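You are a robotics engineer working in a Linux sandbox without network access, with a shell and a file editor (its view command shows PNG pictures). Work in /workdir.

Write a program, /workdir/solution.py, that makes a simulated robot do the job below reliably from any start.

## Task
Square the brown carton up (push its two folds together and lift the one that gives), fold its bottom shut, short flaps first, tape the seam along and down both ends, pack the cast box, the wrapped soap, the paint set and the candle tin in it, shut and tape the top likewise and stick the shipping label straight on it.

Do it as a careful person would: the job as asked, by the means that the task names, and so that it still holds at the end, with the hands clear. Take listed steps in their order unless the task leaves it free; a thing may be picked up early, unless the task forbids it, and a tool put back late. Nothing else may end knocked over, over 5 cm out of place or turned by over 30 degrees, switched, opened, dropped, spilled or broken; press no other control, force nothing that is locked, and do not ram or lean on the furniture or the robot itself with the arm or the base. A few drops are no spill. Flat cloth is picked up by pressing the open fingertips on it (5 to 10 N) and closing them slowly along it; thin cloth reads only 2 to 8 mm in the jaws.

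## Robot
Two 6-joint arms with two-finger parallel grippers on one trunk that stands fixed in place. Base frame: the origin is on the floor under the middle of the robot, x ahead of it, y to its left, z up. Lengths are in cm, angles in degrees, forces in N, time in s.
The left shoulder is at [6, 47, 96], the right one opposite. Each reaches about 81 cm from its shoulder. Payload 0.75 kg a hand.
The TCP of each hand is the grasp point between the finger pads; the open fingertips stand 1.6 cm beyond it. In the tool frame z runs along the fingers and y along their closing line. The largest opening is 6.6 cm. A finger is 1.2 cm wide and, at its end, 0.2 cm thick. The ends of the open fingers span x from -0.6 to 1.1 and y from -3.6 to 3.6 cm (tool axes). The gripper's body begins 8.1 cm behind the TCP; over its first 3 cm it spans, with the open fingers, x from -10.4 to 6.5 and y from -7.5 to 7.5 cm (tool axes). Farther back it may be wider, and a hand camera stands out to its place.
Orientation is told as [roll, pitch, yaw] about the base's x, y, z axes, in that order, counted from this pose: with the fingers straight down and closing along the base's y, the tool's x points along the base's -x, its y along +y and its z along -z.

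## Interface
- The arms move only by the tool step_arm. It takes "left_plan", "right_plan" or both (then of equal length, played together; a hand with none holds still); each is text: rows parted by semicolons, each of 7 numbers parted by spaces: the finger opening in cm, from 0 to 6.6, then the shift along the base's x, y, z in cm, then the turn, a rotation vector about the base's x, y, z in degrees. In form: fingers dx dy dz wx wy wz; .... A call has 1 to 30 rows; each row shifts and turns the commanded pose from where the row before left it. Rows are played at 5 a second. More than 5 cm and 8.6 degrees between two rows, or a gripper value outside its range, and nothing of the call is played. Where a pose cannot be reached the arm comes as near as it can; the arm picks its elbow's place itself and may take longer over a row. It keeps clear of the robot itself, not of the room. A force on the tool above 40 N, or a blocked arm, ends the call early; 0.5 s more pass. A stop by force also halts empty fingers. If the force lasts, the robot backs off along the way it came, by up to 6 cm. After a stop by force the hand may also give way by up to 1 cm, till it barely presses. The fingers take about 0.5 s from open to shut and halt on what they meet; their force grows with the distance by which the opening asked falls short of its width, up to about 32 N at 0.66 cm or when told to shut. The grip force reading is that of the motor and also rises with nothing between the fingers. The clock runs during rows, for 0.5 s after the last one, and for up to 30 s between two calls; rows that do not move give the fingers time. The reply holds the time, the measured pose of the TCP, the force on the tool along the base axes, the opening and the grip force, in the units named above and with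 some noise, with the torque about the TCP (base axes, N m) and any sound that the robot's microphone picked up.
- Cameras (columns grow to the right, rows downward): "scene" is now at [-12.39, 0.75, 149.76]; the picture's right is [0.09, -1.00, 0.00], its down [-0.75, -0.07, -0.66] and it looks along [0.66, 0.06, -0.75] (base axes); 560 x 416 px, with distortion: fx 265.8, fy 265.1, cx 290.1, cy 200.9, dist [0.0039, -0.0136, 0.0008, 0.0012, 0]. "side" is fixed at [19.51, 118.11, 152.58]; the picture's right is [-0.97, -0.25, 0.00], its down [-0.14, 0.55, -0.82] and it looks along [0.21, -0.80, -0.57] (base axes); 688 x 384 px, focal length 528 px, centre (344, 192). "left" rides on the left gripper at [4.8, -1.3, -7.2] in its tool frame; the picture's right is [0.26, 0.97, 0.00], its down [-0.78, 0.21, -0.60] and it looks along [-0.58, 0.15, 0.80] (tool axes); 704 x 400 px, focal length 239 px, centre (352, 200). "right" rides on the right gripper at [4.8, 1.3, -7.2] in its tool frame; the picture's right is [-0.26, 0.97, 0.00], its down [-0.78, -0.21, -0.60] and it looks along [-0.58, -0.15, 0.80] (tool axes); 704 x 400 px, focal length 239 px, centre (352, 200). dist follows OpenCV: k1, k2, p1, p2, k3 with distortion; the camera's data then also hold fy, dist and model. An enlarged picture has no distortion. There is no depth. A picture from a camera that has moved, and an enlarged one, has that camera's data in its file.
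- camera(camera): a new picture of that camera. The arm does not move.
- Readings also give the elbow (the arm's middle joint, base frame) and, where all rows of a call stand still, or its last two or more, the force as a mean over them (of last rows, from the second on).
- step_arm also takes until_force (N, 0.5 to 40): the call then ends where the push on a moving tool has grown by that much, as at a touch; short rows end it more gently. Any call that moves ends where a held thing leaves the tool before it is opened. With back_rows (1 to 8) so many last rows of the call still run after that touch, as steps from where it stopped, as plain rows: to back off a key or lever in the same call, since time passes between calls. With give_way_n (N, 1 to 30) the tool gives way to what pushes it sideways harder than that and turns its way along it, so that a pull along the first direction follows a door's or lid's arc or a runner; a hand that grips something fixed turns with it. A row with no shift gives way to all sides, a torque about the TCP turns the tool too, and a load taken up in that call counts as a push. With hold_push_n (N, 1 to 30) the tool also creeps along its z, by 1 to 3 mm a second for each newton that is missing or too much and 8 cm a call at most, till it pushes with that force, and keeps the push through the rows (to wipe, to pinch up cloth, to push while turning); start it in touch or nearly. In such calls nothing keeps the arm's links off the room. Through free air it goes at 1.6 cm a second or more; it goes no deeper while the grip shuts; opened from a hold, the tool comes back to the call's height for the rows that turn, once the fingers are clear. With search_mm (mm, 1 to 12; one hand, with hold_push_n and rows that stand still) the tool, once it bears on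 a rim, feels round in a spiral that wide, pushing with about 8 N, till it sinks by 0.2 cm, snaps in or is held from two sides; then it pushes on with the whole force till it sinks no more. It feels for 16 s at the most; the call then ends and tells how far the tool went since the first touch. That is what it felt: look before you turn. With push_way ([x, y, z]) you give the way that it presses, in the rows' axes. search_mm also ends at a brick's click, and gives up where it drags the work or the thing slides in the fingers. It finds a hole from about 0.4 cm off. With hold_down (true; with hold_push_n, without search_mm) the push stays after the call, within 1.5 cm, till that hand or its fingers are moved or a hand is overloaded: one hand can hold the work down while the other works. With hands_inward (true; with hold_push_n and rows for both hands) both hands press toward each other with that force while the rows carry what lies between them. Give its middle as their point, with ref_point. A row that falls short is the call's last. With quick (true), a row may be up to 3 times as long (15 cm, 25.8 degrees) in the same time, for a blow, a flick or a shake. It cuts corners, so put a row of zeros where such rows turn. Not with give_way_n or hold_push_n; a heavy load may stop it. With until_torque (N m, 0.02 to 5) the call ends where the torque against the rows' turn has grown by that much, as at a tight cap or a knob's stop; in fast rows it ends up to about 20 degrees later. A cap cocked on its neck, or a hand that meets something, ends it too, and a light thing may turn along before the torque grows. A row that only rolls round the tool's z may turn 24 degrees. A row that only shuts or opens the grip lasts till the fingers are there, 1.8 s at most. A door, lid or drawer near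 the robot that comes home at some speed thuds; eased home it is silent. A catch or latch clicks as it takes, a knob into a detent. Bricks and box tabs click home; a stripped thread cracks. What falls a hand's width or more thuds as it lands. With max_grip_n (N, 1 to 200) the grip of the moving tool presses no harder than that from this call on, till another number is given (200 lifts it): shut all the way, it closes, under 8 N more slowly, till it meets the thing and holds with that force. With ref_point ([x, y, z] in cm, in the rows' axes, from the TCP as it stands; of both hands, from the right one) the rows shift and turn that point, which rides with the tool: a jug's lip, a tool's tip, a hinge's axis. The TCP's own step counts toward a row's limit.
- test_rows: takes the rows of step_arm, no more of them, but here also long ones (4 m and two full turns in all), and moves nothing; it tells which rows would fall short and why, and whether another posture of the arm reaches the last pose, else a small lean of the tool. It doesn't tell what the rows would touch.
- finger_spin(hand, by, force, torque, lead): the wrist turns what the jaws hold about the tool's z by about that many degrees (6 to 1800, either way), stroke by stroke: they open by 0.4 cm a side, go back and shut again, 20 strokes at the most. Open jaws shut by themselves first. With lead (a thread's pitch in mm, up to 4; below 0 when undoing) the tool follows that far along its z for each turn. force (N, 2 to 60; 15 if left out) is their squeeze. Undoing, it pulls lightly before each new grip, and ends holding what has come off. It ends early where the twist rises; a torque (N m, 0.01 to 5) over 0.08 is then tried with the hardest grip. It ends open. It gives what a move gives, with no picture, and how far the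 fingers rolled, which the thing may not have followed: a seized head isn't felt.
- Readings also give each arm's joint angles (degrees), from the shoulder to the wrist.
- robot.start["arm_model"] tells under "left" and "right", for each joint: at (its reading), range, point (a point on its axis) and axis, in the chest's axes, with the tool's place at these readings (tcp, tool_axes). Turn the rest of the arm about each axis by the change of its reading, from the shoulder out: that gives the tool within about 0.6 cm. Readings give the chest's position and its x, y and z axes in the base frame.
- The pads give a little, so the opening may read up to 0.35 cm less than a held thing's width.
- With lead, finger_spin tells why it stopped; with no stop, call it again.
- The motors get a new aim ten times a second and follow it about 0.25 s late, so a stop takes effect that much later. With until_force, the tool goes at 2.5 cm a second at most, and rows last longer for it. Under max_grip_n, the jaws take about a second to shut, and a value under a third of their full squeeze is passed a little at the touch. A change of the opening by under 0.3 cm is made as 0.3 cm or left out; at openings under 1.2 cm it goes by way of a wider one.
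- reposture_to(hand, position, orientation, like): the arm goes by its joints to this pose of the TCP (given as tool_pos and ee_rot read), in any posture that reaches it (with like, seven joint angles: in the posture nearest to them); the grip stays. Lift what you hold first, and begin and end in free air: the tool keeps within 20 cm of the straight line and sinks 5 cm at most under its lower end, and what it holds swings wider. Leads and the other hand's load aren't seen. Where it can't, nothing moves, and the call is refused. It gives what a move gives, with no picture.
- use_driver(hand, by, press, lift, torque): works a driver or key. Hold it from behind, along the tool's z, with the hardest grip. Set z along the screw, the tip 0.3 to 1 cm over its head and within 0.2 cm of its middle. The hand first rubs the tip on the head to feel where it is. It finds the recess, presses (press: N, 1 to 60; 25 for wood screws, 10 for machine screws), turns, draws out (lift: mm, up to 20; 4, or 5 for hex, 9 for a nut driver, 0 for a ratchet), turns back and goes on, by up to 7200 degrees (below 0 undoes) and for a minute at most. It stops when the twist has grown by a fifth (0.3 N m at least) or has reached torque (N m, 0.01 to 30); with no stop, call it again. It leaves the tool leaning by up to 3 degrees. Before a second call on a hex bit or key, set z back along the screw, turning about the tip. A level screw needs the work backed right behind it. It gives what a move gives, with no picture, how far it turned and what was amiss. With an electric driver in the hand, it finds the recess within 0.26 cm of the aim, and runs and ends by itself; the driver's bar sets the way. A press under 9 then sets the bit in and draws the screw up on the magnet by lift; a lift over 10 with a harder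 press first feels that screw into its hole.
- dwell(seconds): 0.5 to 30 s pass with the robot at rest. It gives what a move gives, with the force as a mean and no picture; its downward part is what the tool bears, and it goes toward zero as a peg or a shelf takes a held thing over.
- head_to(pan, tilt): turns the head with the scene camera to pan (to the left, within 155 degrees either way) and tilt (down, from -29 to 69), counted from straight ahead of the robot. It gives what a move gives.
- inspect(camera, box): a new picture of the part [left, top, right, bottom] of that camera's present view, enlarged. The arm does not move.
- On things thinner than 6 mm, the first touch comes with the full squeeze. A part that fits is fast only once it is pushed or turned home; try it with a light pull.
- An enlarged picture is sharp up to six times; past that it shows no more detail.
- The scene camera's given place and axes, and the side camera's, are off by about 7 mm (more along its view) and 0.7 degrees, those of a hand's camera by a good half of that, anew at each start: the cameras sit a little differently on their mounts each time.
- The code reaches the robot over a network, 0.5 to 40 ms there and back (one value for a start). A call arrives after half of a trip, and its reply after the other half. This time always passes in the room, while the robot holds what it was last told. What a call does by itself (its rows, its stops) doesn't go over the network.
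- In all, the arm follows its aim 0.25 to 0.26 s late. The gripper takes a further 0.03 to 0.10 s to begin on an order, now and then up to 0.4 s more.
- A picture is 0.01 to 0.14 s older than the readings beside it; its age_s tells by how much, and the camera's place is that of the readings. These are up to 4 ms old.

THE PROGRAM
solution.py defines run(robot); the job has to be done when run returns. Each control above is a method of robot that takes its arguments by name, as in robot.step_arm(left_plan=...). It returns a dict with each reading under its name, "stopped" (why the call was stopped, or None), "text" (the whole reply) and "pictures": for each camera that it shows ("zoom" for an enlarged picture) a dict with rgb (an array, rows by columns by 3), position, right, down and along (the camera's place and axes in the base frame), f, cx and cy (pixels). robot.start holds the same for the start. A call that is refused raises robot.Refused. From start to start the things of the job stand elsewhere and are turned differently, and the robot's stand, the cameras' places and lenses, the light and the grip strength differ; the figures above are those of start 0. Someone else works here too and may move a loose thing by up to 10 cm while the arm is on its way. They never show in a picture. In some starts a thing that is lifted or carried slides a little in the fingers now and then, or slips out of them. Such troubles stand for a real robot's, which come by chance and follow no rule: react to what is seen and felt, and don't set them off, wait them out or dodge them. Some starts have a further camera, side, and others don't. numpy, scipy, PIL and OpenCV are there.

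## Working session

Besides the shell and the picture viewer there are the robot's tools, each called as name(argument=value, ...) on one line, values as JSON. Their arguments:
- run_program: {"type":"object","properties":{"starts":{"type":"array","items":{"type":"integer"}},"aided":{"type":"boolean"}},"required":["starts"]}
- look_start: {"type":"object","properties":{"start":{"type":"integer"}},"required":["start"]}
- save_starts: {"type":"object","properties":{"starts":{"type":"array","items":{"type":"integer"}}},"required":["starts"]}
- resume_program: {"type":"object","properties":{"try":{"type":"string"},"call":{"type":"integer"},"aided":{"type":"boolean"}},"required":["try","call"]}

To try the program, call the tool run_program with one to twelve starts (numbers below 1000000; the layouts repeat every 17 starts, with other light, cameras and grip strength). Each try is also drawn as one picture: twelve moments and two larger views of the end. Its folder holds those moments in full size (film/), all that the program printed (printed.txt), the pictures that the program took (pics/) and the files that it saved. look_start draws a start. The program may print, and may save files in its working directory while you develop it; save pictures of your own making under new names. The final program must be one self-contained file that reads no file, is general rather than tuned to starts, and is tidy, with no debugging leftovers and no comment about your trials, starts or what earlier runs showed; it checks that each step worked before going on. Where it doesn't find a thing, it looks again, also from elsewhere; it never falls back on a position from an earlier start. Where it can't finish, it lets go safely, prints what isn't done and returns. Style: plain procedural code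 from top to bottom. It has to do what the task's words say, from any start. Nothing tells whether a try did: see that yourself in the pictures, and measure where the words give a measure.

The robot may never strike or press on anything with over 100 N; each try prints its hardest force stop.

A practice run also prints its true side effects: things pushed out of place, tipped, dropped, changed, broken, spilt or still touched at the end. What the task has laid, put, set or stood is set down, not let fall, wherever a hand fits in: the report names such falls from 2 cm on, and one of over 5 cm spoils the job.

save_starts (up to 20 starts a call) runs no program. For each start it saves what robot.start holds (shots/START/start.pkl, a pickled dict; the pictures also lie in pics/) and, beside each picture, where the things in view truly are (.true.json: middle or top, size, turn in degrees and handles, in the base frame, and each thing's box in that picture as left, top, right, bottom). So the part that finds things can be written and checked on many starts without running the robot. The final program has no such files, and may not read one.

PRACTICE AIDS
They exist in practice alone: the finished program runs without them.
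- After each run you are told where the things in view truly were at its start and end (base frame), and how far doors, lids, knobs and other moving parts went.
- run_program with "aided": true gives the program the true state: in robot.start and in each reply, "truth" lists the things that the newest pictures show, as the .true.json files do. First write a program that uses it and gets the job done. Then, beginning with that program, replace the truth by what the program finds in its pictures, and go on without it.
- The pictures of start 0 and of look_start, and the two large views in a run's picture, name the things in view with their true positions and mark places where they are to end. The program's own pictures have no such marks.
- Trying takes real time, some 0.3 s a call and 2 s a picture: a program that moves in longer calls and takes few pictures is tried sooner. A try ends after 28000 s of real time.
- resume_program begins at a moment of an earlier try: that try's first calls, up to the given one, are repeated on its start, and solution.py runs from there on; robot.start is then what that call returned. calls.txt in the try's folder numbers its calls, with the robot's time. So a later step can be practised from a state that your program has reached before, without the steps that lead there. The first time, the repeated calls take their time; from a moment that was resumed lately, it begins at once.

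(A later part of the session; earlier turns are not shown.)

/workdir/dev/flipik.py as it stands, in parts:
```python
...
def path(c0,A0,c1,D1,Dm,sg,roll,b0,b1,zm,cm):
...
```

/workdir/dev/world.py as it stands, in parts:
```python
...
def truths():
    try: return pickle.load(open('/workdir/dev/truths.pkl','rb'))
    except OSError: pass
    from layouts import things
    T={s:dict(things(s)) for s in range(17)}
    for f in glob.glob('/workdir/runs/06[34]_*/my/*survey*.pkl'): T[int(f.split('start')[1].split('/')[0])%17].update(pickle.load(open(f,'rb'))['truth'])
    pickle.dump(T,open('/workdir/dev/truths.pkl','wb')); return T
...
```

```bash
cd /workdir; ./lg zzzz 150 | sed 's/; the commanded pose.*//' | head -60; ls runs/078_start147/my; cp $(ls runs/078_start147/my/*.png | tail -1) v/a.png
```

```text
#### runs/078_start147
103 == 6 tape  t=229 wall=0
104   again tape gun [ 44.21 -37.5   16.2 ]  0.68
109 gun r e(-0.2,-0.1,-0.0) F(2,0,8) w2.3 fbf=91 kbf=90 lbf=98 rbf=104 lw=91 | (32.2,-10.6,86.4) -20 90
110 lifted true (-30.5,26.3,-7.8) -kin (0.1,-0.7,-0.0) dR (0,-1,1) T-0.06 C (-0.2,0.1,0.4) 
114 pre true (-14.5,-1.2,-5.0) -kin (0.2,-0.2,-0.2) dR (3,-0,1) T0.06 C (-0.2,0.1,0.4) 
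115 (-8.5,-0.9,-4.9,-8,-6,0) true (-12.6,0.0,-6.7) -kin (-2.2,0.6,-0.9) dR (-2,-2,8) T0.83 C (-0.2,0.1,0.4) 
116   ! stroke<stick_to_far_end  ['heard: rip']
116 (-8.5,-0.9,1,-8,-6,0) true (-12.5,-0.2,-0.1) -kin (-2.4,1.0,-0.9) dR (-5,-3,8) T0.55 C (-0.2,0.1,0.4) r
117   ! stroke<tape_seam  ['heard: rip']
117 (-10.3,-0.7,2.3,-4,-10,0) true (-11.5,-0.0,0.9) -kin (-0.9,0.9,-0.8) dR (-3,-2,4) T-0.08 C (-0.2,0.1,0.4) r
118 (-9.5,-0.5,2.2,2,-12,0) true (-9.6,0.2,1.3) -kin (-0.3,1.1,-0.6) dR (-5,-2,2) T-0.24 C (-0.2,0.1,0.4) r
119 (-9.3,-0.5,0.1,6,-12,0) true (-9.5,-0.1,1.3) -kin (-0.1,1.3,-0.6) dR (-3,-4,1) T-0.14 C (-0.2,0.1,0.4) r
120   ! stroke<tape_seam  ['heard: rip, rip']
120 (-4,-0.6,0.1,8,-12,0) true (-4.6,-0.2,1.3) -kin (-0.1,1.2,-0.6) dR (-1,-4,1) T0.02 C (-0.2,0.1,0.4) rrr
123   ! stroke<tape_seam  ['heard: rip, rip']
123 (3,-0.9,0.1,10,-12,0) true (2.6,-0.5,1.3) -kin (-0.2,1.3,-0.6) dR (-2,-3,2) T0.01 C (-0.2,0.1,0.4) rr
124   ! stroke<tape_seam  ['heard: rip, rip']
124 (10.5,-0.9,0.1,10,-12,0) true (10.2,-0.5,1.3) -kin (-0.0,1.4,-0.6) dR (-3,-3,1) T-0.13 C (-0.2,0.1,0.4) rrrr
126 pinned l e(-0.3,-0.4,1.4) F(2,-3,15) fbf=91 kbf=90 lbf=98 rbf=104 lw=91 rw=91 | (32.1,-10.8,86.4) -20 90
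127 (11.5,-0.9,0.1,12,-12,0) true (12.1,-0.5,0.6) -kin (0.1,1.5,-0.6) dR (-4,-3,1) T-0.28 C (-0.2,-0.1,0.4) 
128 (12.3,-1.1,1.2,40,-8,1) true (13.2,-0.4,1.2) -kin (0.4,1.4,-0.6) dR (-2,-3,-1) T-0.42 C (-0.2,-0.1,0.4) 
129 (13.2,-1.3,1,75,0,3) true (13.3,-0.6,1.1) -kin (-0.0,1.6,-0.1) dR (-2,-3,-1) T-0.49 C (-0.2,-0.1,0.4) 
130 (12.8,-1.6,-1.4,75,0,3) true (12.8,-0.7,-1.0) -kin (0.0,1.6,-0.2) dR (-2,-3,-1) T-0.39 C (-0.2,-0.1,0.4) 
131   ! stroke<tape_seam  ['heard: rip']
131 (9.8,-1.6,-1.4,75,0,3) true (12.9,0.9,-4.8) -kin (1.7,3.5,-2.7) dR (7,-11,-9) T-0.91 C (-0.2,-0.2,0.4) r
132 (9.8,-1.6,-4.2,75,0,3) true (12.8,1.8,-6.9) -kin (1.9,4.2,-2.9) dR (10,-14,-9) T-0.88 C (-0.2,-0.2,0.4) r
133 (14,-1.6,-4,72,0,3) true (16.2,1.6,-6.3) -kin (2.0,4.3,-2.8) dR (10,-13,-8) T-0.37 C (-0.2,-0.2,0.4) 
134 (15,-1,0.6,50,0,3) true (16.9,1.1,-1.2) -kin (1.8,3.1,-1.5) dR (4,-8,-6) T-0.23 C (-0.2,-0.2,0.4) 
135   ! stroke<tape_seam  ['heard: snap']
135 (15,-1,6,40,0,0) true (17.3,0.7,4.5) -kin (2.2,3.0,-1.1) dR (4,-8,-6) T-0.23 C (-0.2,-0.2,0.4) s
144   carton [ 35.12  -3.56 160.  ] [0.3  0.15 0.  ] 0.96  | (32.2,-10.9,86.4) -20 90
145 == END t=332 wall=206  | (32.2,-10.9,86.4) -20 90
104_z_view-look_again.pkl
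104_z_view-look_again.png
144_z_view-find_carton.pkl
144_z_view-find_carton.png
145_z_tape_seam-drive.pkl
145_z_tape_seam-drive.png
```

View /workdir/v/a.png

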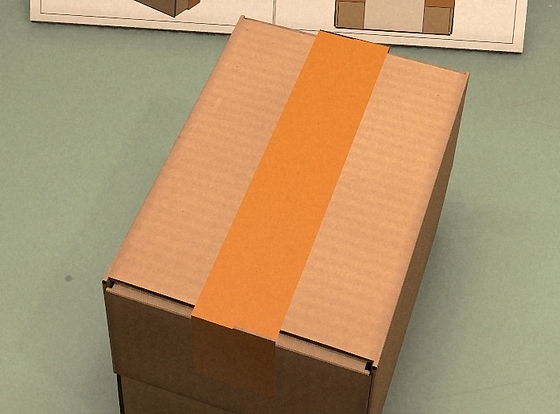

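```bash
cd /workdir; cat runs/050_start11/solution.py | tail -45; cut -c1-200 runs/050_start11/log.txt | tail -40
```

```text
import sys; sys.path.insert(0,'/workdir/dev')
from tp import *
def run(robot):
    init(robot,('045_start11',234))
    try: main()
    finally: save()
DG=34.6
def main():
    go(left=(pose('left')[0]+[0,3,14],None),right=(pose('right')[0]+[0,-3,14],None))
    g.w=dict(left=6.6,right=6.6)
    cam('scene'); c0,yaw=cframe(); c0=c0[:2]; A0=yaw+180
    ax=rz(-DG)@[1,0,0]; Z=84.3
    def both(c,z,A,ph,d,el):
        o={}
        for h,s in (('left',1),('right',-1)):
            M=rz(A)@rv(ax*ph); e=3.3+d; E=el if s>0 else min(el,45)
            o[h]=at(np.r_[c,z]+M@[s*(11.3-e*.707),-s*(7.85-e*.707),0],M@lean(45+90*s,E,0))
        return o
    def s2(tag):
        cam('scene'); b=g.truth['brown carton']; n=tip('left')-tip('right'); L=np.linalg.norm(n); n/=L
        log(g.n,tag,'L %.1f'%L,'F',*['%.0f'%(force(h)@n) for h in H],b['centre'],b['yaw'],b['tilt'],q6(g.r,'left').round(0))
    def seq(S,**k): push(**{h:[s[h] for s in S] for h in H},**k)
    for h in H: swing(h,both(c0,100,A0,0,-3,60)[h])
    go(**both(c0,Z,A0,0,-2,60),cm=2); D=1.5
    push(**both(c0,Z,A0,0,D,60),cm=0.5); s2('in')
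    cm=np.array([38,-8.]); Am=85+DG
    seq([both(c0,87,A0,0,D,60)]+[both(c0+(cm-c0)*t,87+8*t,A0+(Am-A0)*t,0,D,60-45*t**3) for t in np.linspace(0,1,11)[1:]],cm=1.5,deg=5); s2('up')
    for p in (90,180):
        seq([both(cm,95,Am,ph,D,15*np.cos(np.radians(ph))) for ph in np.linspace(p-90,p,13)[1:]],cm=1.5,deg=6); s2('p%d'%p)
    seq([both(cm,90,Am,180,D,-48),both(cm,74+91.4-Z+0.5,Am,180,D,-48)],cm=1,deg=4); s2('dn'); look('d',np.r_[cm,84],20)
    seq([both(cm,74+91.4-Z-0.3,Am,180,D,-48)],cm=0.4); s2('dn')
    seq([both(cm,74+91.4-Z,Am,180,-2,-48)],cm=0.6); go(**both(cm,98,Am,180,-5,-48)); s2('out'); look('e',np.r_[cm,84],20); cframe()
   frame [40.28 -9.81 86.4 ] -15.0 90
242 in L 21.5 F 29 -22 [39.2, -18.1, 86.4] -12.0 90 [62. 31. 90. -1. 30.  2.]
244 up L 20.1 F 16 -13 [33.2, -12.7, 97.6] -58.0 91 [  34.   32.   93.   88.   67. -122.]
246 p90 L 19.5 F 5 -6 [41.1, -13.0, 100.9] -100.0 140 [ 35.  39. 102. 122.  78. -56.]
248 p180 L 20.0 F 12 -14 [44.7, -13.4, 92.6] -139.0 86 [ 37.  24. 106. 105.  45.  52.]
250 dn L 21.2 F 13 -12 [44.0, -13.5, 79.0] -140.0 87 [ 43.  35.  93.  51.  31. 100.]
253 d        kbf=91 lbf=104 rbf=102 ftf=1 ktf=1 ltf=-0 rtf=0 kw=90 lw=90 rw=90 | body ([44.0, -13.5, 79.0], -140.0, 87)
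255 dn L 21.1 F 15 -14 [44.1, -13.5, 79.0] -140.0 89 [43. 36. 94. 52. 30. 98.]
258 out L 30.2 F -0 -0 [43.9, -13.5, 79.0] -137.0 90 [ 38.  13.  96.  42.  46. 111.]
260 e        lbf=104 rbf=102 ftf=1 ktf=1 ltf=-0 rtf=0 kw=90 lw=90 rw=90 | body ([43.9, -13.5, 79.0], -137.0, 90)
   frame [38.68 -7.91 79.  ] -137.0 90
```

```bash
cd /workdir; ls runs | grep -E '^05[1-9]'; cat runs/051_start11/solution.py | tail -n +7; cat runs/053_start11/solution.py | tail -n +7; cut -c1-180 runs/053_start11/log.txt | tail -30
```

```text
051_start11
052_start11
053_start11
054_start11
055_start11
056_start11
057_start11
058_start11
059_start11
def main():
    c=np.array([38.68,-7.91,0]); A=223; setup(c,A)
    log(g.truth['brown carton left top flap'])
    RP=lean(A+180,90)
    swing('right',at(W(0,-7.65,99),RP),widths=dict(right=3.5)); swing('left',at(W(0,4,99),lean(A+90,60)),widths=dict(left=0))
    go(right=at(W(0,-7.65,87.5),RP),cm=1); grip('right',0,2); st('g',['right'],1)
    RL=lean(A+90,60)
    def arc(t,r=5.5): return at(W(0,7.65+r*np.sin(np.radians(t)),83.75+r*np.cos(np.radians(t))),RL)
    go(left=at(W(0,4,89),RL),cm=1.5); cam('scene'); carton()
    t0=0
    for T in (40,80,100,120):
        push(left=[arc(t) for t in range(t0,T+1,10)],cm=0.8); t0=T; st('t%d'%T,['left']); carton()
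    look('s',W(0,0,84),18)
    go(left=at(W(0,18,81),RL),cm=1); go(left=at(W(0,20,96),RL)); cam('scene'); carton()
    grip('right',3.5,2); by('right',[0,0,8]); go(right=([30,-38,102],None)); look('e',W(0,0,84),18); cframe()
    for n in ('cast box','wrapped soap','candle tin'):
        t=g.truth[n]; P=np.array(t['centre']); P[2]=t['foot_top_z'][1]; best=None
        for az in (t['yaw'],t['yaw']+180):
            R=lean(az,74,180); q=ik('left',*at(P,R)); log(n,az,q.round(0))
            if best is None or abs(q[5])<best[0]: best=abs(q[5]),R
        R=best[1]
        swing('left',at(P+[0,0,12],R),widths=dict(left=6.6)); cam('left',n[:4]+'H')
        go(left=at(P+[0,0,1.2],R),cm=1.5); cam('left',n[:4]+'H'); zoom('side',P,8,'H'); st('hov',['left']); by('left',[0,0,14])
def main():
    c=np.array([37.78,-8.01,0]); A=222; setup(c,A); c1=np.array([35.5,-3,0]); A1=157
    swing('left',([30,30,104],lean(-20,80)),widths=dict(left=0))
    swing('right',at(W(0,-7.65,99),lean(A+180,90)),widths=dict(right=3.5))
    go(right=at(W(0,-7.65,86.5),lean(A+180,90)),cm=1); grip('right',0,2); S=[]
    for t in np.linspace(0.05,1,20):
        setup(c+(c1-c)*t,A+(A1-A)*t); S.append(at(W(0,-7.65,86.6),lean(g.A+180,90)))
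    push(right=S,cm=1,deg=4); grip('right',3.5,2); by('right',[0,0,12]); cam('scene'); carton()
    c,yaw=cframe(); c[2]=0; A=yaw%180; h=83.4
    if A<100: c,A=c1,A1
    setup(c,A); IN=np.array([0.25,3.5,1.6])
    RR=lean(A-90,76); RL=lambda r:lean(A+180,48,r)
    def arc(t,r=5.0): return 11.1-r*np.sin(np.radians(t)),h+r*np.cos(np.radians(t))+0.3
    def both(t): u,z=arc(t); return dict(left=at(W(u,-4.6,z),RL(-30),IN),right=at(W(-u-0.8,0,z),RR))
    swing('right',at(W(-14,0,96),RR),widths=dict(right=0)); swing('left',at(W(16,-4.6,98),RL(-30),IN),widths=dict(left=6.6))
    go(**both(-45),cm=1.5); st('pre',full=True); look('a',W(0,0,88),20)
    S=[both(t) for t in range(-40,96,10)]+[both(97)]; push(**{k:[s[k] for s in S] for k in H},cm=0.8); st('f'); look('b',W(0,0,88),20)
    u,z=arc(97)
    for v,r in ((-2.5,-37),(0.3,-45)):
        push(left=at(W(u,v,z),RL(r),IN),cm=0.7); st('v',['left']); carton()
    look('c',W(0,0,88),20)
    RS=lean(A-90,45)
    def larc(t,r=6.):
        s,k=np.sin(np.radians(t)),np.cos(np.radians(t)); o=0.2+0.85*abs(np.sin(np.radians(t-45)))
        return 7.65-r*s+o*k,h+0.35+r*k+o*s
    def side(t,u=-5): v,z=larc(t); return at(W(u,-v,z),RS)
    push(right=at(W(-7,0,h+10),RR),cm=1.5); cam('scene'); carton('rel')
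    go(right=[at(W(-7,-10,h+10),RS),side(20)],widths=dict(right=6.6)); push(right=[side(35),side(50)],cm=0.7); cam('scene'); carton('side')
    P,R=g.cmd['left']; push(left=[(P+g.Rc@[4,0,2],R),(P+g.Rc@[10,0,7],R)],cm=1); look('d',W(0,0,88),20)
    push(right=[side(t,-5+(t-50)/11) for t in range(60,106,9)],cm=0.7); st('105',['right']); cam('scene'); carton()
    w=3.2; RH=lean(A+180,55)
    go(left=[at(W(14,8,h+11),RH),at(W(7.5,19,h+8),RH),at(W(7.5,19,h+1.5),RH)],widths=dict(left=w))
    def hold(t):
        r=np.interp(t,[-40,-10],[7.2,6]); s,k=np.sin(np.radians(t)),np.cos(np.radians(t)); o=np.interp(t,[-70,0,45,110],[1,0.8,0.2,1])
        return at(W(7.5,7.65-r*s+o*k+w/2*np.interp(t,[0,40],[1,-1]),h+0.35+r*k+o*s),RH)
    t0=-80
    for T in (-40,0,50,80,110):
        push(left=[hold(t) for t in range(t0+10,T+1,10)],cm=0.8); t0=T; st('t%d'%T,['left']); cam('scene'); carton()
    go(right=at(W(0,-8,h+8),RS),cm=1); look('e',W(0,0,88),20); cframe()
364 pre      r tip [ 49.2 -10.2  87.2] err [-0.3 -0.2 -0. ] F [2. 1. 3.] w 0.0 rerr [-0.   0.7  0.1] T [-0.1   0.09  0.03] q [ 38.  39.  66.   8.  64. -30.]
367 a        lbf=95 rbf=95 ftf=0 ktf=-61 ltf=-1 rtf=0 kw=90 lw=90 rw=90 | body ([32.3, -10.4, 79.0], 155.0, 90)
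368 f        l tip [27.9 -8.2 84.6] err [-0.1  0.1  0.3] F [-0. -0.  6.] w 6.54
368 f        r tip [41.8 -6.6 84.1] err [-0.  -0.2  1. ] F [ 2.  1. 12.] w 0.0
370 b        fbf=91 lbf=95 rbf=94 ftf=1 ltf=82 rtf=102 kw=90 lw=90 rw=90 | body ([32.2, -10.4, 79.0], 154.0, 90)
371 v        l tip [28.3 -6.6 84.4] err [-0.8 -0.2 -0.1] F [ -3. -10.   0.] w 6.58
371          fbf=91 lbf=95 rbf=93 ftf=5 ltf=84 rtf=109 kw=90 lw=90 rw=90 | body ([32.2, -10.1, 79.0], 154.0, 90)
372 v        l tip [29.9 -4.  84.7] err [-0.8 -0.4 -0.1] F [ -2. -11.   0.] w 6.61
372          fbf=91 lbf=95 rbf=93 ftf=7 ltf=88 rtf=107 kw=90 lw=90 rw=90 | body ([33.0, -7.6, 79.0], 145.0, 90)
374 c        fbf=91 lbf=95 rbf=93 ftf=7 ltf=88 rtf=107 kw=90 lw=90 rw=90 | body ([33.0, -7.6, 79.0], 145.0, 90)
376 rel      fbf=91 kbf=90 rbf=93 ftf=7 ktf=-61 ltf=70 rtf=107 kw=90 lw=90 rw=90 | body ([33.7, -7.1, 79.0], 147.0, 90)
379 side     fbf=90 lbf=95 rbf=92 ftf=6 ltf=68 rtf=107 kw=90 lw=90 rw=90 | body ([34.3, -6.7, 79.0], 149.0, 90)
382 d        fbf=90 lbf=95 rbf=91 ftf=2 ltf=47 rtf=62 kw=90 lw=90 rw=90 | body ([33.3, -5.6, 79.0], 150.0, 90)
383 105      r tip [34.4 -5.2 84.1] err [-0.4 -0.2  1. ] F [1. 0. 1.] w 6.61
384          fbf=90 lbf=95 rbf=91 ftf=2 ltf=47 rtf=62 kw=90 lw=90 rw=90 | body ([34.3, -5.2, 79.0], 153.0, 90)
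386 t-40     l tip [35.  13.  88.8] err [0.1 0.  0.2] F [ 2.  1. -5.] w 3.22
387          fbf=90 lbf=95 rbf=90 ftf=2 ktf=-32 ltf=47 rtf=62 kw=90 rw=90 | body ([37.2, -6.3, 79.0], 160.0, 90)
388 t0       l tip [33.2  9.  90. ] err [0.3 0.2 0.2] F [-1.  9. -0.] w 3.25
389          fbf=90 lbf=95 rbf=90 ftf=2 ktf=4 ltf=47 rtf=62 kw=90 rw=90 | body ([37.2, -6.2, 79.0], 161.0, 90)
   ! 390 stopped in row 8 (left hand): the force on the tool passed its limit at 40 N (th 
390 t50      l tip [34.1  8.3 89.7] err [0. 0. 0.] F [ 4. -2. -0.] w 3.78
391          fbf=90 lbf=95 rbf=90 ftf=2 ktf=4 ltf=47 rtf=62 kw=90 rw=90 | body ([37.6, -6.7, 79.0], 160.0, 90)
   ! 392 stopped in row 7 (left hand): the force on the tool passed its limit at 40 N (th 
392 t80      l tip [34.9  8.  89.1] err [0. 0. 0.] F [ 3. -2.  2.] w 3.71
393          fbf=90 lbf=95 rbf=90 ftf=2 ktf=4 ltf=47 rtf=62 kw=90 lw=90 rw=90 | body ([38.0, -7.0, 79.0], 160.0, 90)
   ! 394 stopped in row 8 (left hand): the force on the tool passed its limit at 40 N (th 
394 t110     l tip [35.6  7.7 87.9] err [0. 0. 0.] F [ 2. -3.  0.] w 3.67
395          fbf=90 lbf=95 rbf=90 ftf=2 ktf=4 ltf=47 rtf=62 kw=90 lw=90 rw=90 | body ([38.2, -7.1, 79.0], 161.0, 90)
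398 e        fbf=90 kbf=90 lbf=95 rbf=90 ftf=1 ktf=-0 ltf=47 rtf=62 kw=90 lw=90 rw=90 | body ([38.2, -7.4, 79.0], 161.0, 90)
   frame [40.69 -0.17 79.  ] 161.0 90
```

```bash
cd /workdir; for r in 052 054; do echo "#### $r"; cat runs/${r}_start11/solution.py | tail -n +7 | head -32; cut -c1-170 runs/${r}_start11/log.txt | head -32; done; cut -c1-170 runs/051_start11/log.txt | head -16
```

```text
#### 052
def main():
    c=np.array([38.48,-7.41,0]); A=222; setup(c,A)
    cam('scene')
    for n,h,u,base in (('cast box','left',-3.2,75.3),('wrapped soap','left',3.2,75.3),('candle tin','left',3.2,77.9),('paint set','right',-3.0,78.3)):
        t=g.truth[n]; P=np.array(t['centre']); P[2]=t['foot_top_z'][1]; Ht=P[2]-74; best=None; el=74 if h=='left' else 86
        for az in (t['yaw'],t['yaw']+180):
            R=lean(az,el,180); q=ik(h,*at(P,R))
            if best is None or abs(q[5])<best[0]: best=abs(q[5]),R
        R=best[1]; RD=lean(A+90,el,180); gz=Ht-1.8
        swing(h,at(P+[0,0,12],R),widths={h:6.6}); go(**{h:at(P+[0,0,1.2],R)},cm=2)
        go(**{h:at(P+[0,0,-1.8],R)},cm=0.5,until_force=14); st('dn',[h]); grip(h,0,2,max_grip_n=15)
        by(h,[0,0,22],cm=2.5); swing(h,at(W(0,0.5,96),RD)); cam(h,'H'); st('ov',[h],1)
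        go(**{h:[at(W(0,0.5,base+gz+(4 if base<76 else 4.5 if h=='right' else 1.5)),RD),at(W(u,0.5,base+gz+(4 if base<76 else 4.5 if h=='right' else 1.5)),RD)]},cm=1.5)
        go(**{h:at(W(u,0.5,base+gz),RD)},cm=0.6); st('set',[h]); cam(h,'H'); thing(n); carton(); zoom('scene',W(0,0,82),16)
        grip(h,min(6.6,g.r[h+'_width']+1.2),2,max_grip_n=200); by(h,[0,0,4],cm=1); go(**{h:at(W(0,0.5,98),RD)},cm=2); cam(h); thing(n); carton()
        if n=='candle tin': go(left=([30,28,104],None))
    go(right=([30,-30,104],None)); look('e',W(0,0,84),18); cframe()
   ! 286 stopped in row 5 (left hand): the force on the tool changed by as much as was as 
286 dn       l tip [25.5 27.4 77.3] err [0. 0. 0.] F [ 0. -1.  4.] w 6.58
290 ov       l tip [38.  -6.8 95.2] err [-0.1  0.2 -0.8] F [-4.  5. -0.] w 0.0 rerr [1.1 1.1 0.1] T [-0.07 -0.07  0.  ] q [  60.   57.   16.   -3.   93. -168.]
292 set      l tip [40.6 -5.  77.6] err [ 0.1 -0.1  1.1] F [ 1. -3.  4.] w 0.0
293 cast box ([24.8, 27.5, 75.5], -108.0, 0, None, [74.0, 77.0], 'age 0.0')
293          fbf=91 kbf=91 lbf=103 rbf=100 ftf=-2 ktf=-79 ltf=-1 kw=90 lw=90 | body ([43.7, -13.0, 79.0], -138.0, 90)
   ?? no ik left [37.69 -6.53 99.47]
   ! 297  ['left hand out of reach, approached as far as the arm can: row 8 (row 8: the arm is stretched; short by 0.8 cm and 0.0 degrees)']
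298 cast box ([24.8, 27.5, 75.5], -108.0, 0, None, [74.0, 77.0], 'age 0.0')
298          lbf=102 rbf=100 ftf=-1 ktf=-61 ltf=-2 rtf=0 kw=90 lw=90 rw=90 | body ([43.7, -13.0, 79.0], -138.0, 90)
302 dn       l tip [35.7 46.4 74.8] err [-0. -0. -0.] F [-3. -0.  3.] w 6.61
307 ov       l tip [38.1 -6.7 95.2] err [-0.   0.3 -0.8] F [-0.  3. -1.] w 5.18 rerr [1.6 0.6 0.7] T [-0.13 -0.03 -0.03] q [  60.   59.   13.   -4.   95. -168.]
309 set      l tip [35.6 -9.  76.5] err [-0.2  0.2  0.4] F [-1.  2.  7.] w 5.18
310 wrapped soap ([35.8, -9.1, 77.0], -49.0, 3, None, [75.6, 78.5], 'age 0.0')
310          fbf=91 kbf=91 lbf=102 rbf=98 ftf=-1 ktf=-86 rtf=0 kw=90 rw=90 | body ([43.7, -13.0, 79.0], -138.0, 90)
   ?? no ik left [37.46 -6.74 97.6 ]
   ?? no ik left [37.69 -6.53 99.47]
   ! 314  ['left hand out of reach, approached as far as the arm can: row 9 (row 9: the arm is stretched; short by 1.9 cm and 0.0 degrees)']
315 wrapped soap ([36.1, -8.7, 76.8], -49.0, 26, None, [74.4, 79.1], 'age 0.0')
315          kbf=91 rbf=98 ftf=-1 ktf=-61 ltf=-2 rtf=0 kw=90 lw=90 rw=90 | body ([43.7, -13.0, 79.0], -138.0, 90)
319 dn       l tip [43.1 34.2 75.9] err [ 0.2 -0.1  0. ] F [-3.  1.  2.] w 6.37
   ! 323  ['left hand out of reach, approached as far as the arm can: row 21 (row 21: the arm is stretched; short by 1.0 cm and 5.0 degrees)']
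324 ov       l tip [42.  -1.6 95. ] err [ 3.9  5.1 -0.9] F [ 2. -3. -2.] w 5.35 rerr [ 0.5  9.8 33.5] T [ 0.14  0.14 -0.01] q [  54.   58.   14.   -1.  100. -140.]
326 set      l tip [35.7 -9.3 80.1] err [-0.  -0.2  0.3] F [-5. 12.  2.] w 5.35
327 candle tin ([35.8, -9.4, 80.0], 130.0, 5, None, [78.0, 82.1], 'age 0.0')
327          fbf=91 kbf=91 lbf=101 rbf=96 ftf=-1 ktf=-61 rtf=0 kw=90 rw=90 | body ([43.7, -13.0, 79.0], -138.0, 90)
   ?? no ik left [37.39 -6.81 97.58]
   ?? no ik left [37.69 -6.53 99.47]
   ! 331  ['left hand out of reach, approached as far as the arm can: row 7 (row 7: the arm is stretched; short by 2.1 cm and 0.0 degrees)']
332 candle tin ([39.9, -5.7, 77.9], 137.0, 45, None, [74.5, 81.2], 'age 0.0')
332          kbf=91 rbf=97 ftf=-1 ktf=-61 ltf=-1 rtf=0 kw=90 lw=90 rw=90 | body ([43.7, -13.0, 79.0], -138.0, 90)
   ! 333  ['left hand out of reach, approached as far as the arm can: row 8 (row 8: joint 6 at its end (1 is at the shoulder); short by 1.0 cm and 1.0 degrees)']
#### 054
def main():
    c1=np.array([35.5,-3,0]); A1=157
    c,yaw=cframe(); c[2]=0; A=yaw%180; h=83.4
    if A<100: c,A=c1,A1
    setup(c,A); IN=np.array([0.25,3.5,1.6])
    RR=lean(A-90,82,180); RL=lambda r:lean(A+180,48,r)
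    def arc(t,r=5.0): return 11.1-r*np.sin(np.radians(t)),h+r*np.cos(np.radians(t))+0.3
    def both(t): u,z=arc(t); return dict(left=at(W(u,-4.6,z),RL(-30),IN),right=at(W(-u-0.8,0,z),RR))
    swing('right',at(W(-14,0,96),RR),widths=dict(right=0)); swing('left',at(W(16,-4.6,98),RL(-30),IN),widths=dict(left=6.6))
    go(**both(-45),cm=1.5); st('pre',full=True); look('a',W(0,0,88),20)
    S=[both(t) for t in range(-40,96,10)]+[both(102)]; push(**{k:[s[k] for s in S] for k in H},cm=0.8); st('f'); look('b',W(0,0,88),20)
    u,z=arc(100)
    for v,r in ((-2.5,-37),(0.3,-45)):
        push(left=at(W(u,v,z),RL(r),IN),cm=0.7); st('v',['left']); carton()
    look('c',W(0,0,88),20)
    if g.truth['brown carton front top flap']['now']<20 and g.r['clock']>600: return
    RS=lean(A-90,45)
    def larc(t,r=6.):
        s,k=np.sin(np.radians(t)),np.cos(np.radians(t)); o=0.2+0.85*abs(np.sin(np.radians(t-45)))
        return 7.65-r*s+o*k,h+0.35+r*k+o*s
    def side(t,u=-5): v,z=larc(t); return at(W(u,-v,z),RS)
    push(right=at(W(-7,0,h+10),RR),cm=1.5); cam('scene'); carton('rel')
    swing('right',at(W(-7,-10,h+10),RS),widths=dict(right=6.6)); go(right=side(20)); push(right=[side(35),side(50)],cm=0.7); cam('scene'); carton('side')
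    P,R=g.cmd['left']; push(left=[(P+g.Rc@[4,0,2],R),(P+g.Rc@[10,0,7],R)],cm=1); look('d',W(0,0,88),20)
    push(right=[side(t,-5+(t-50)/11) for t in range(60,106,9)],cm=0.7); st('105',['right']); cam('scene'); carton()
    w=3.2; RH=lean(A+180,55)
    go(left=[at(W(14,8,h+11),RH),at(W(7.5,19,h+8),RH),at(W(7.5,19,h+1.5),RH)],widths=dict(left=w))
    def hold(t):
        r=np.interp(t,[-40,-10],[7.2,6]); s,k=np.sin(np.radians(t)),np.cos(np.radians(t)); o=np.interp(t,[-70,0,45,110],[1,0.8,0.2,1])
        return at(W(7.5,7.65-r*s+o*k+w/2*np.interp(t,[0,40],[1,-1]),h+0.35+r*k+o*s),RH)
    t0=-80
    for T in (-40,0,50,80,110):
   frame [35.53 -3.47 79.  ] 155.0 90
364 pre      l tip [20.2 -4.5 88.4] err [-0.   0.2 -0.1] F [ 0. -2.  3.] w 6.61 rerr [ 0.  -0.4 -0.2] T [ 0.1  -0.01  0.15] q [ 88.  28.  92. -51.  51. 124.]
364 pre      r tip [ 49.2 -10.3  87.1] err [-0.3 -0.3 -0.1] F [2. 2. 2.] w 0.0 rerr [-0.3  0.5 -0.5] T [-0.13  0.1  -0.01] q [ 39.  42.  59.   4.  72. 153.]
367 a        lbf=95 rbf=95 ftf=0 ktf=-61 ltf=-1 rtf=0 kw=90 lw=90 rw=90 | body ([32.3, -10.4, 79.0], 155.0, 90)
368 f        l tip [27.7 -8.2 84.3] err [-0.1  0.1  0.4] F [ 0. -3.  6.] w 6.54
368 f        r tip [41.8 -6.8 83.1] err [-0.1 -0.4  0.5] F [ 1. -0.  6.] w 0.0
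370 b        fbf=91 lbf=95 rbf=94 ftf=0 ltf=95 rtf=108 kw=90 lw=90 rw=90 | body ([32.3, -10.4, 79.0], 155.0, 90)
371 v        l tip [28.3 -6.4 83.7] err [-0.8 -0.  -0.5] F [-2. -9. -1.] w 6.54
371          fbf=91 lbf=95 rbf=93 ftf=4 ltf=96 rtf=117 kw=90 lw=90 rw=90 | body ([32.3, -9.8, 79.0], 152.0, 90)
372 v        l tip [29.8 -3.8 84.2] err [-0.8 -0.2 -0.3] F [ -2. -10.  -1.] w 6.61
372          fbf=91 lbf=95 rbf=93 ftf=6 ltf=96 rtf=114 kw=90 lw=90 rw=90 | body ([33.0, -7.5, 79.0], 144.0, 90)
374 c        fbf=91 lbf=95 rbf=93 ftf=6 ltf=96 rtf=114 kw=90 lw=90 rw=90 | body ([33.0, -7.5, 79.0], 144.0, 90)
{'name': 'brown carton left top flap', 'centre': [46.7, -0.2, 87.2], 'handles': [[46.7, -0.2, 90.2]], 'moves': 'turns', 'axis': [0.69, -0.72, 0.0], 'pivot': [46.7, -0.2, 
265 g        r tip [ 43.6 -13.9  87.4] err [-0.3 -0.4 -0.1] F [ 4.  2. 13.] w 0.24 rerr [-0.6  0.3  0.6] T [-0.36  0.23  0.11] q [42. 34. 72. -0. 74. -2.]
267          fbf=91 kbf=91 rbf=101 ftf=-1 ktf=1 ltf=-0 rtf=0 kw=90 lw=90 rw=90 | body ([43.8, -13.3, 79.0], -138.0, 90)
268 t40      l tip [31.4  0.5 88.5] err [0.3 0.2 0.5] F [  8. -11.   1.] w 0.0
268          fbf=91 kbf=91 rbf=101 ftf=-2 ktf=-41 ltf=-0 rtf=0 kw=90 lw=90 rw=90 | body ([43.6, -13.1, 79.0], -138.0, 90)
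269 t80      l tip [29.7  1.9 85.5] err [-0.1  0.3  0.8] F [ 1. -2.  7.] w 0.0
269          fbf=91 kbf=91 rbf=101 ftf=-2 ktf=-78 ltf=-0 rtf=0 kw=90 lw=90 rw=90 | body ([43.6, -13.1, 79.0], -138.0, 90)
270 t100     l tip [29.6  2.  83.5] err [-0.2  0.3  0.7] F [-1. -2.  6.] w 0.0
270          fbf=91 kbf=91 rbf=101 ftf=-2 ktf=-98 ltf=-0 rtf=0 kw=90 lw=90 rw=90 | body ([43.6, -13.1, 79.0], -138.0, 90)
271 t120     l tip [29.9  1.6 81.4] err [-0.3  0.4  0.4] F [-5.  6.  6.] w 0.0
271          fbf=91 kbf=91 lbf=103 rbf=101 ftf=-2 ktf=-118 ltf=-0 rtf=0 kw=90 rw=90 | body ([43.6, -13.1, 79.0], -138.0, 90)
274 s        fbf=91 kbf=91 lbf=103 rbf=101 ftf=-2 ktf=-118 ltf=-0 rtf=0 kw=90 lw=90 rw=90 | body ([43.6, -13.1, 79.0], -138.0, 90)
277          fbf=91 kbf=91 lbf=103 rbf=100 ftf=-2 ktf=-61 ltf=-0 rtf=0 kw=90 lw=90 rw=90 | body ([43.6, -13.1, 79.0], -138.0, 90)
282 e        kbf=91 rbf=100 ftf=-2 ktf=-61 ltf=-0 rtf=0 kw=90 lw=90 rw=90 | body ([43.6, -13.1, 79.0], -138.0, 90)
   frame [38.48 -7.41 79.  ] -138.0 90
cast box -107.0 [ 33.  11. 141.  35.  27.  75.]
```

```bash
cd /workdir; for r in 058 059; do echo "#### $r"; cat runs/${r}_start11/solution.py | tail -n +7 | head -32; cut -c1-190 runs/${r}_start11/log.txt | head -24; done; python3 - <<'E'
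import sys; sys.path.insert(0,'/workdir/dev')
from world import *
T=truths()
print(T[11]['shipping label']); print(T[11]['label feeder'])
for s in range(17):
    t=T[s]; print(s,*['%s %s %.0f'%(n[:5],np.array(t[n]['centre'][:2]),t[n]['yaw']) for n in ('label feeder','cast box','wrapped soap','candle tin','paint set') if n in t])
E
```

```text
#### 058
def main():
    t=g.truth['shipping label']; C=np.array(t['centre']); az=t['yaw']+90; d=rz(az)@[1,0,0]; E=C-5.7*d
    zoom('scene',C,12,'a'); zoom('side',C,12,'a')
    R=lean(az,22,90); O=np.array([0.25,0,1.6])
    go(right=([30,-30,104],None)); swing('left',at(E-4*d+[0,0,12],R),widths=dict(left=3.5))
    go(left=at(E-3*d+[0,0,0.3],R),cm=1.5); cam('left','Z')
    go(left=at(E+1.5*d+[0,0,0.1],R),cm=0.7); st('in',['left'],1); zoom('side',E,8,'b'); zoom('scene',E,8,'b')
    grip('left',0,2); st('g',['left']); thing('shipping label')
    by('left',-2*d+[0,0,1],cm=0.5); cam('scene'); thing('shipping label'); thing('label feeder'); st('p',['left'])
    by('left',-8*d+[0,0,3],cm=0.7); zoom('side',E,12,'c'); thing('shipping label'); thing('label feeder'); st('p',['left'])
    by('left',-3*d+[0,0,12],cm=1.5); zoom('side',E+[-8,0,12],14,'d'); thing('shipping label'); cam('left','Z')
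    R2=lean(-10,42,90)
    go(left=at([32,6,95],R2)); zoom('side',[34,6,90],14,'e'); thing('shipping label'); zoom('scene',[34,6,90],14,'e'); st('h',['left'],1)
  7 in       l tip [51.2 28.4 81.5] err [-0.   0.1 -0.1] F [-4.  3.  4.] w 3.5 rerr [-0.  -0.5  0. ] T [ 0.05 -0.16  0.13] q [  44.   37.  116. -106.   58.   63.]
 10 g        l tip [51.4 28.4 82.3] err [0.2 0.1 0.6] F [-16.   6.  18.] w 0.21
 10 shipping label ([55.2, 29.6, 81.9], -72.0, 0, None, [81.5, 82.3], 'age 0.0')
 12 shipping label ([52.9, 28.7, 82.6], -72.0, 26, None, [81.1, 84.2], 'age 0.0')
 12 label feeder ([57.6, 30.3, 77.7], -72.0, 0, None, [74.0, 81.5], 'age 0.0')
 12 p        l tip [49.3 27.6 82.4] err [-0.  -0.  -0.2] F [ 3. -4. -4.] w 0.0
 14 shipping label ([45.0, 25.9, 82.7], -72.0, 35, None, [79.6, 85.7], 'age 0.0')
 14 label feeder ([57.6, 30.3, 77.7], -72.0, 0, None, [74.0, 81.5], 'age 0.0')
 14 p        l tip [41.8 25.1 85.5] err [ 0.1 -0.1 -0.1] F [ 2. -3. -4.] w 0.03
 16 shipping label ([42.1, 24.3, 94.5], -73.0, 37, None, [91.3, 97.7], 'age 0.0')
 19 shipping label ([33.7, 4.7, 91.1], -100.0, 54, None, [86.4, 95.7], 'age 0.0')
 20 h        l tip [31.9  6.2 94.8] err [-0.1  0.2 -0.2] F [-1.  6.  1.] w 0.03 rerr [ 0.4 -0.1  0.9] T [ 0.1  -0.09  0.09] q [ 75.  15. 103. -57.  55.   8.]
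#### 059
def main():
    az=-86; d=rz(az)@[1,0,0]; F=np.array([46.3,-11,75.3]); R=lean(az,42,90); L=9.9
    def P(a): return at(F-d*L*np.cos(np.radians(a))+[0,0,L*np.sin(np.radians(a))],R)
    go(left=(P(54)[0]+[0,0,4],R)); Z=F-5*d
    def lk(t): zoom('side',Z,9,t); zoom('scene',Z,9,t); thing('shipping label'); st(t,['left'])
    go(left=P(54),cm=1); lk('a')
    push(left=[P(a) for a in (45,35,25)],cm=0.7); lk('b')
    push(left=[P(a) for a in (18,12)],cm=0.7); lk('c')
    RR=lean(60,60); swing('right',at(F-2*d+[0,0,8],RR),widths=dict(right=3)); go(right=at(F-2*d+[0,0,1],RR)); push(right=at(F-2*d+[0,0,-0.8],RR),cm=0.4); st('pr',['right']); thing('shipping label')
    push(left=(g.cmd['left'][0]+[0,0,0.4],R),widths=dict(left=1.5)); call('dwell',seconds=0.5); by('left',-4*d,cm=0.5); lk('d')
    by('left',-3*d+[0,0,10]); by('right',[0,0,10],cm=1.5); go(right=([30,-30,104],None),left=([30,25,104],None)); lk('e')
 26 shipping label ([44.8, -7.2, 80.6], -177.0, 52, None, [76.2, 85.1], 'age 0.0')
 26 a        l tip [45.6 -5.1 83.1] err [-0.3  0.1 -0.2] F [ 2. -1.  2.] w 0.03
   ! 27  ['left hand out of reach, approached as far as the arm can: row 5 (row 5: joint 6 at its end (1 is at the shoulder); short by 0.9 cm and 1.0 degrees)']
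 29 shipping label ([44.8, -6.2, 79.4], -177.0, 46, None, [75.3, 83.5], 'age 0.0')
 29 b        l tip [45.6 -3.7 81.5] err [-0.1 -1.7  2. ] F [ 6. -6. -2.] w 0.03
   ! 30  ['left hand out of reach, approached as far as the arm can: row 2 (row 2: joint 6 at its end (1 is at the shoulder); short by 0.7 cm and 0.0 degrees)']
 32 shipping label ([45.0, -6.1, 79.4], -177.0, 45, None, [75.3, 83.5], 'age 0.0')
 32 c        l tip [45.7 -3.5 81.5] err [ 0.1 -2.2  4.1] F [-0. -0. -1.] w 0.03
 35 pr       r tip [46.4 -8.7 75.4] err [0.2 0.3 0.9] F [-6. -6. 11.] w 3.01
 35 shipping label ([45.1, -5.4, 79.2], -179.0, 71, None, [75.0, 83.3], 'age 0.0')
   ! 38  ['left hand out of reach, approached as far as the arm can: row 4 (row 4: joint 6 at its end (1 is at the shoulder); short by 0.7 cm and 1.0 degrees)']
 40 shipping label ([45.0, -3.3, 75.3], -178.0, 2, None, [75.0, 75.5], 'age 0.0')
 40 d        l tip [46.1 -2.5 82.7] err [ 0.7 -5.2  5. ] F [ 3. -3. -4.] w 1.5
 45 shipping label ([45.0, -3.3, 75.3], -179.0, 0, None, [75.2, 75.4], 'age 0.0')
 45 e        l tip [ 30.5  23.4 105. ] err [ 0.2 -0.4  2.1] F [ 4. -2.  1.] w 1.5
{'name': 'shipping label', 'centre': [55.2, 29.6, 81.5], 'size': [7.6, 11.4, 0.0], 'yaw': -72.0, 'tilt': 0, 'foot_top_z': [81.4, 81.6], 't': 32.4, 'n': 29}
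{'name': 'label feeder', 'centre': [57.6, 30.4, 77.7], 'size': [12.0, 11.8, 7.5], 'yaw': -72.0, 'tilt': 0, 'foot_top_z': [74.0, 81.5], 't': 28.4, 'n': 26}
0 label [65.3 43.1] -102 cast  [39.6 32.7] -108 wrapp [47.6 32.6] -90 candl [38.5 43.7] -109 paint [ 39.2 -26.5] -86
1 label [55.8 17.3] -76 cast  [27.  10.8] -88 wrapp [37.3 16.9] 11 candl [26.5 32.8] 105 paint [ 26.4 -44.4] -85
2 label [53.9 21.3] -95 cast  [34.3 25.6] 50 wrapp [29.3 37.9] -9 candl [47.3 42.6] 169 paint [ 22.9 -32.3] -76
3 label [42.8  9.5] -126 cast  [30.8 26.5] 46 wrapp [28.6 10.8] -73 candl [41.3 27.5] -148 paint [ 23.4 -33.4] -103
4 label [55.1 25. ] -91 cast  [24.  23.3] 106 wrapp [35.8 27.4] 7 candl [38.9 36.7] 101 paint [ 23.6 -24.6] -79
5 label [50.1 23. ] -90 cast  [25.5 17.5] -88 wrapp [36.  25.9] 129 candl [30.4 36.7] 179 paint [ 24.5 -37. ] -88
6 label [50.1 23. ] -90 cast  [30.8 13.7] 31 wrapp [27.8 37.5] 164 candl [42.7 35.5] -21 paint [ 24.5 -37. ] -88
7 label [53.7 23.5] -62 cast  [25.9 20. ] -113 wrapp [37.6 21.9] 90 candl [28.1 34.4] 0 paint [ 29.  -36.6] -65
8 label [51.6 20.1] -120 cast  [26.2 30.7] 5 wrapp [27.6 15.6] 50 candl [48.7 37.8] 21 paint [ 25.7 -41.7] -109
9 label [55.3 24.1] -118 cast  [23.1 18.2] -88 wrapp [42.  16.7] 92 candl [28.8 30.3] 69 paint [ 23.8 -37. ] -84
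10 label [51.8 11.2] -72 cast  [30.4 16.9] -149 wrapp [34.8  6.1] 45 candl [38.5 31.1] 73 paint [ 22.  -46.4] -85
11 label [57.6 30.4] -72 cast  [25.5 25.1] -113 wrapp [35.7 46.4] -97 candl [42.9 34.3] 36 paint [ 23.5 -31.2] -77
12 label [40.2 32.3] -91 cast  [30.7 17.3] 102 wrapp [39.7 15.3] -71 candl [54.2 14.5] -126 paint [ 27.2 -38.6] -92
13 label [50.1 23. ] -90 cast  [29.9 22.9] 5 wrapp [34.5 34.6] -89 candl [45.2 33.5] -12 paint [ 24.5 -37. ] -88
14 label [54.9 28.8] -103 cast  [39.6 28.5] 8 wrapp [36.6 18.1] -6 candl [26.5 24. ] -77 paint [ 22.7 -34.1] -77
15 label [50.1 13. ] -90 cast  [25.5  7.5] -88 wrapp [37.5  7. ] 151 candl [36.1 21.9] 41 paint [ 24.5 -47. ] -88
16 cast  [29.8 22.7] 0 wrapp [40.3 26.5] -84 candl [39.8 48.3] -37 paint [ 26.2 -32.1] -53
```

```bash
cd /workdir; ls v | head -50; ls runs/00[1-5]*/ | head -30; grep -il leaflet runs/00*/solution.py runs/01*/solution.py | head
```

```text
a.png
b.png
layouts.png
t0.png
t1.png
t2.png
t3.png
runs/002_start5/:
calls.txt
film
film.png
pics
printed.txt
solution.py

runs/003_start5/:
calls.txt
film
film.png
pics
printed.txt
solution.py

runs/004_start5/:
film
film.png
pics
printed.txt
solution.py

runs/005_start5/:
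calls.txt
film
film.png
hist.pkl
log.txt
my
```

```bash
cd /workdir; ls runs/001*/pics runs/001*/my 2>/dev/null | head -30; ls runs/078_start147/pics | head -5; ls runs/075_start147/my | head -40 | grep png | tr '\n' ' '; ls pics | head
```

```text
135_zoom.json
135_zoom.png
181_zoom.json
181_zoom.png
182_zoom.json
002_s_aim_head-begin.png 004_z_calibrate-drive.png 005_z_calibrate-drive.png 007_z_calibrate-drive.png 008_z_calibrate-drive.png 010_z_calibrate-drive.png 011_z_calibrate-drive.png 013_z_calibrate-drive.png 014_z_calibrate-drive.png 016_z_calibrate-drive.png 017_z_calibrate-drive.png 019_z_calibrate-drive.png 020_z_calibrate-drive.png 022_z_calibrate-drive.png 023_z_calibrate-drive.png 025_z_calibrate-drive.png 026_z_calibrate-drive.png 028_z_view-look_over_table.png 029_z_view-survey.png 030_z_view-survey.png 
```

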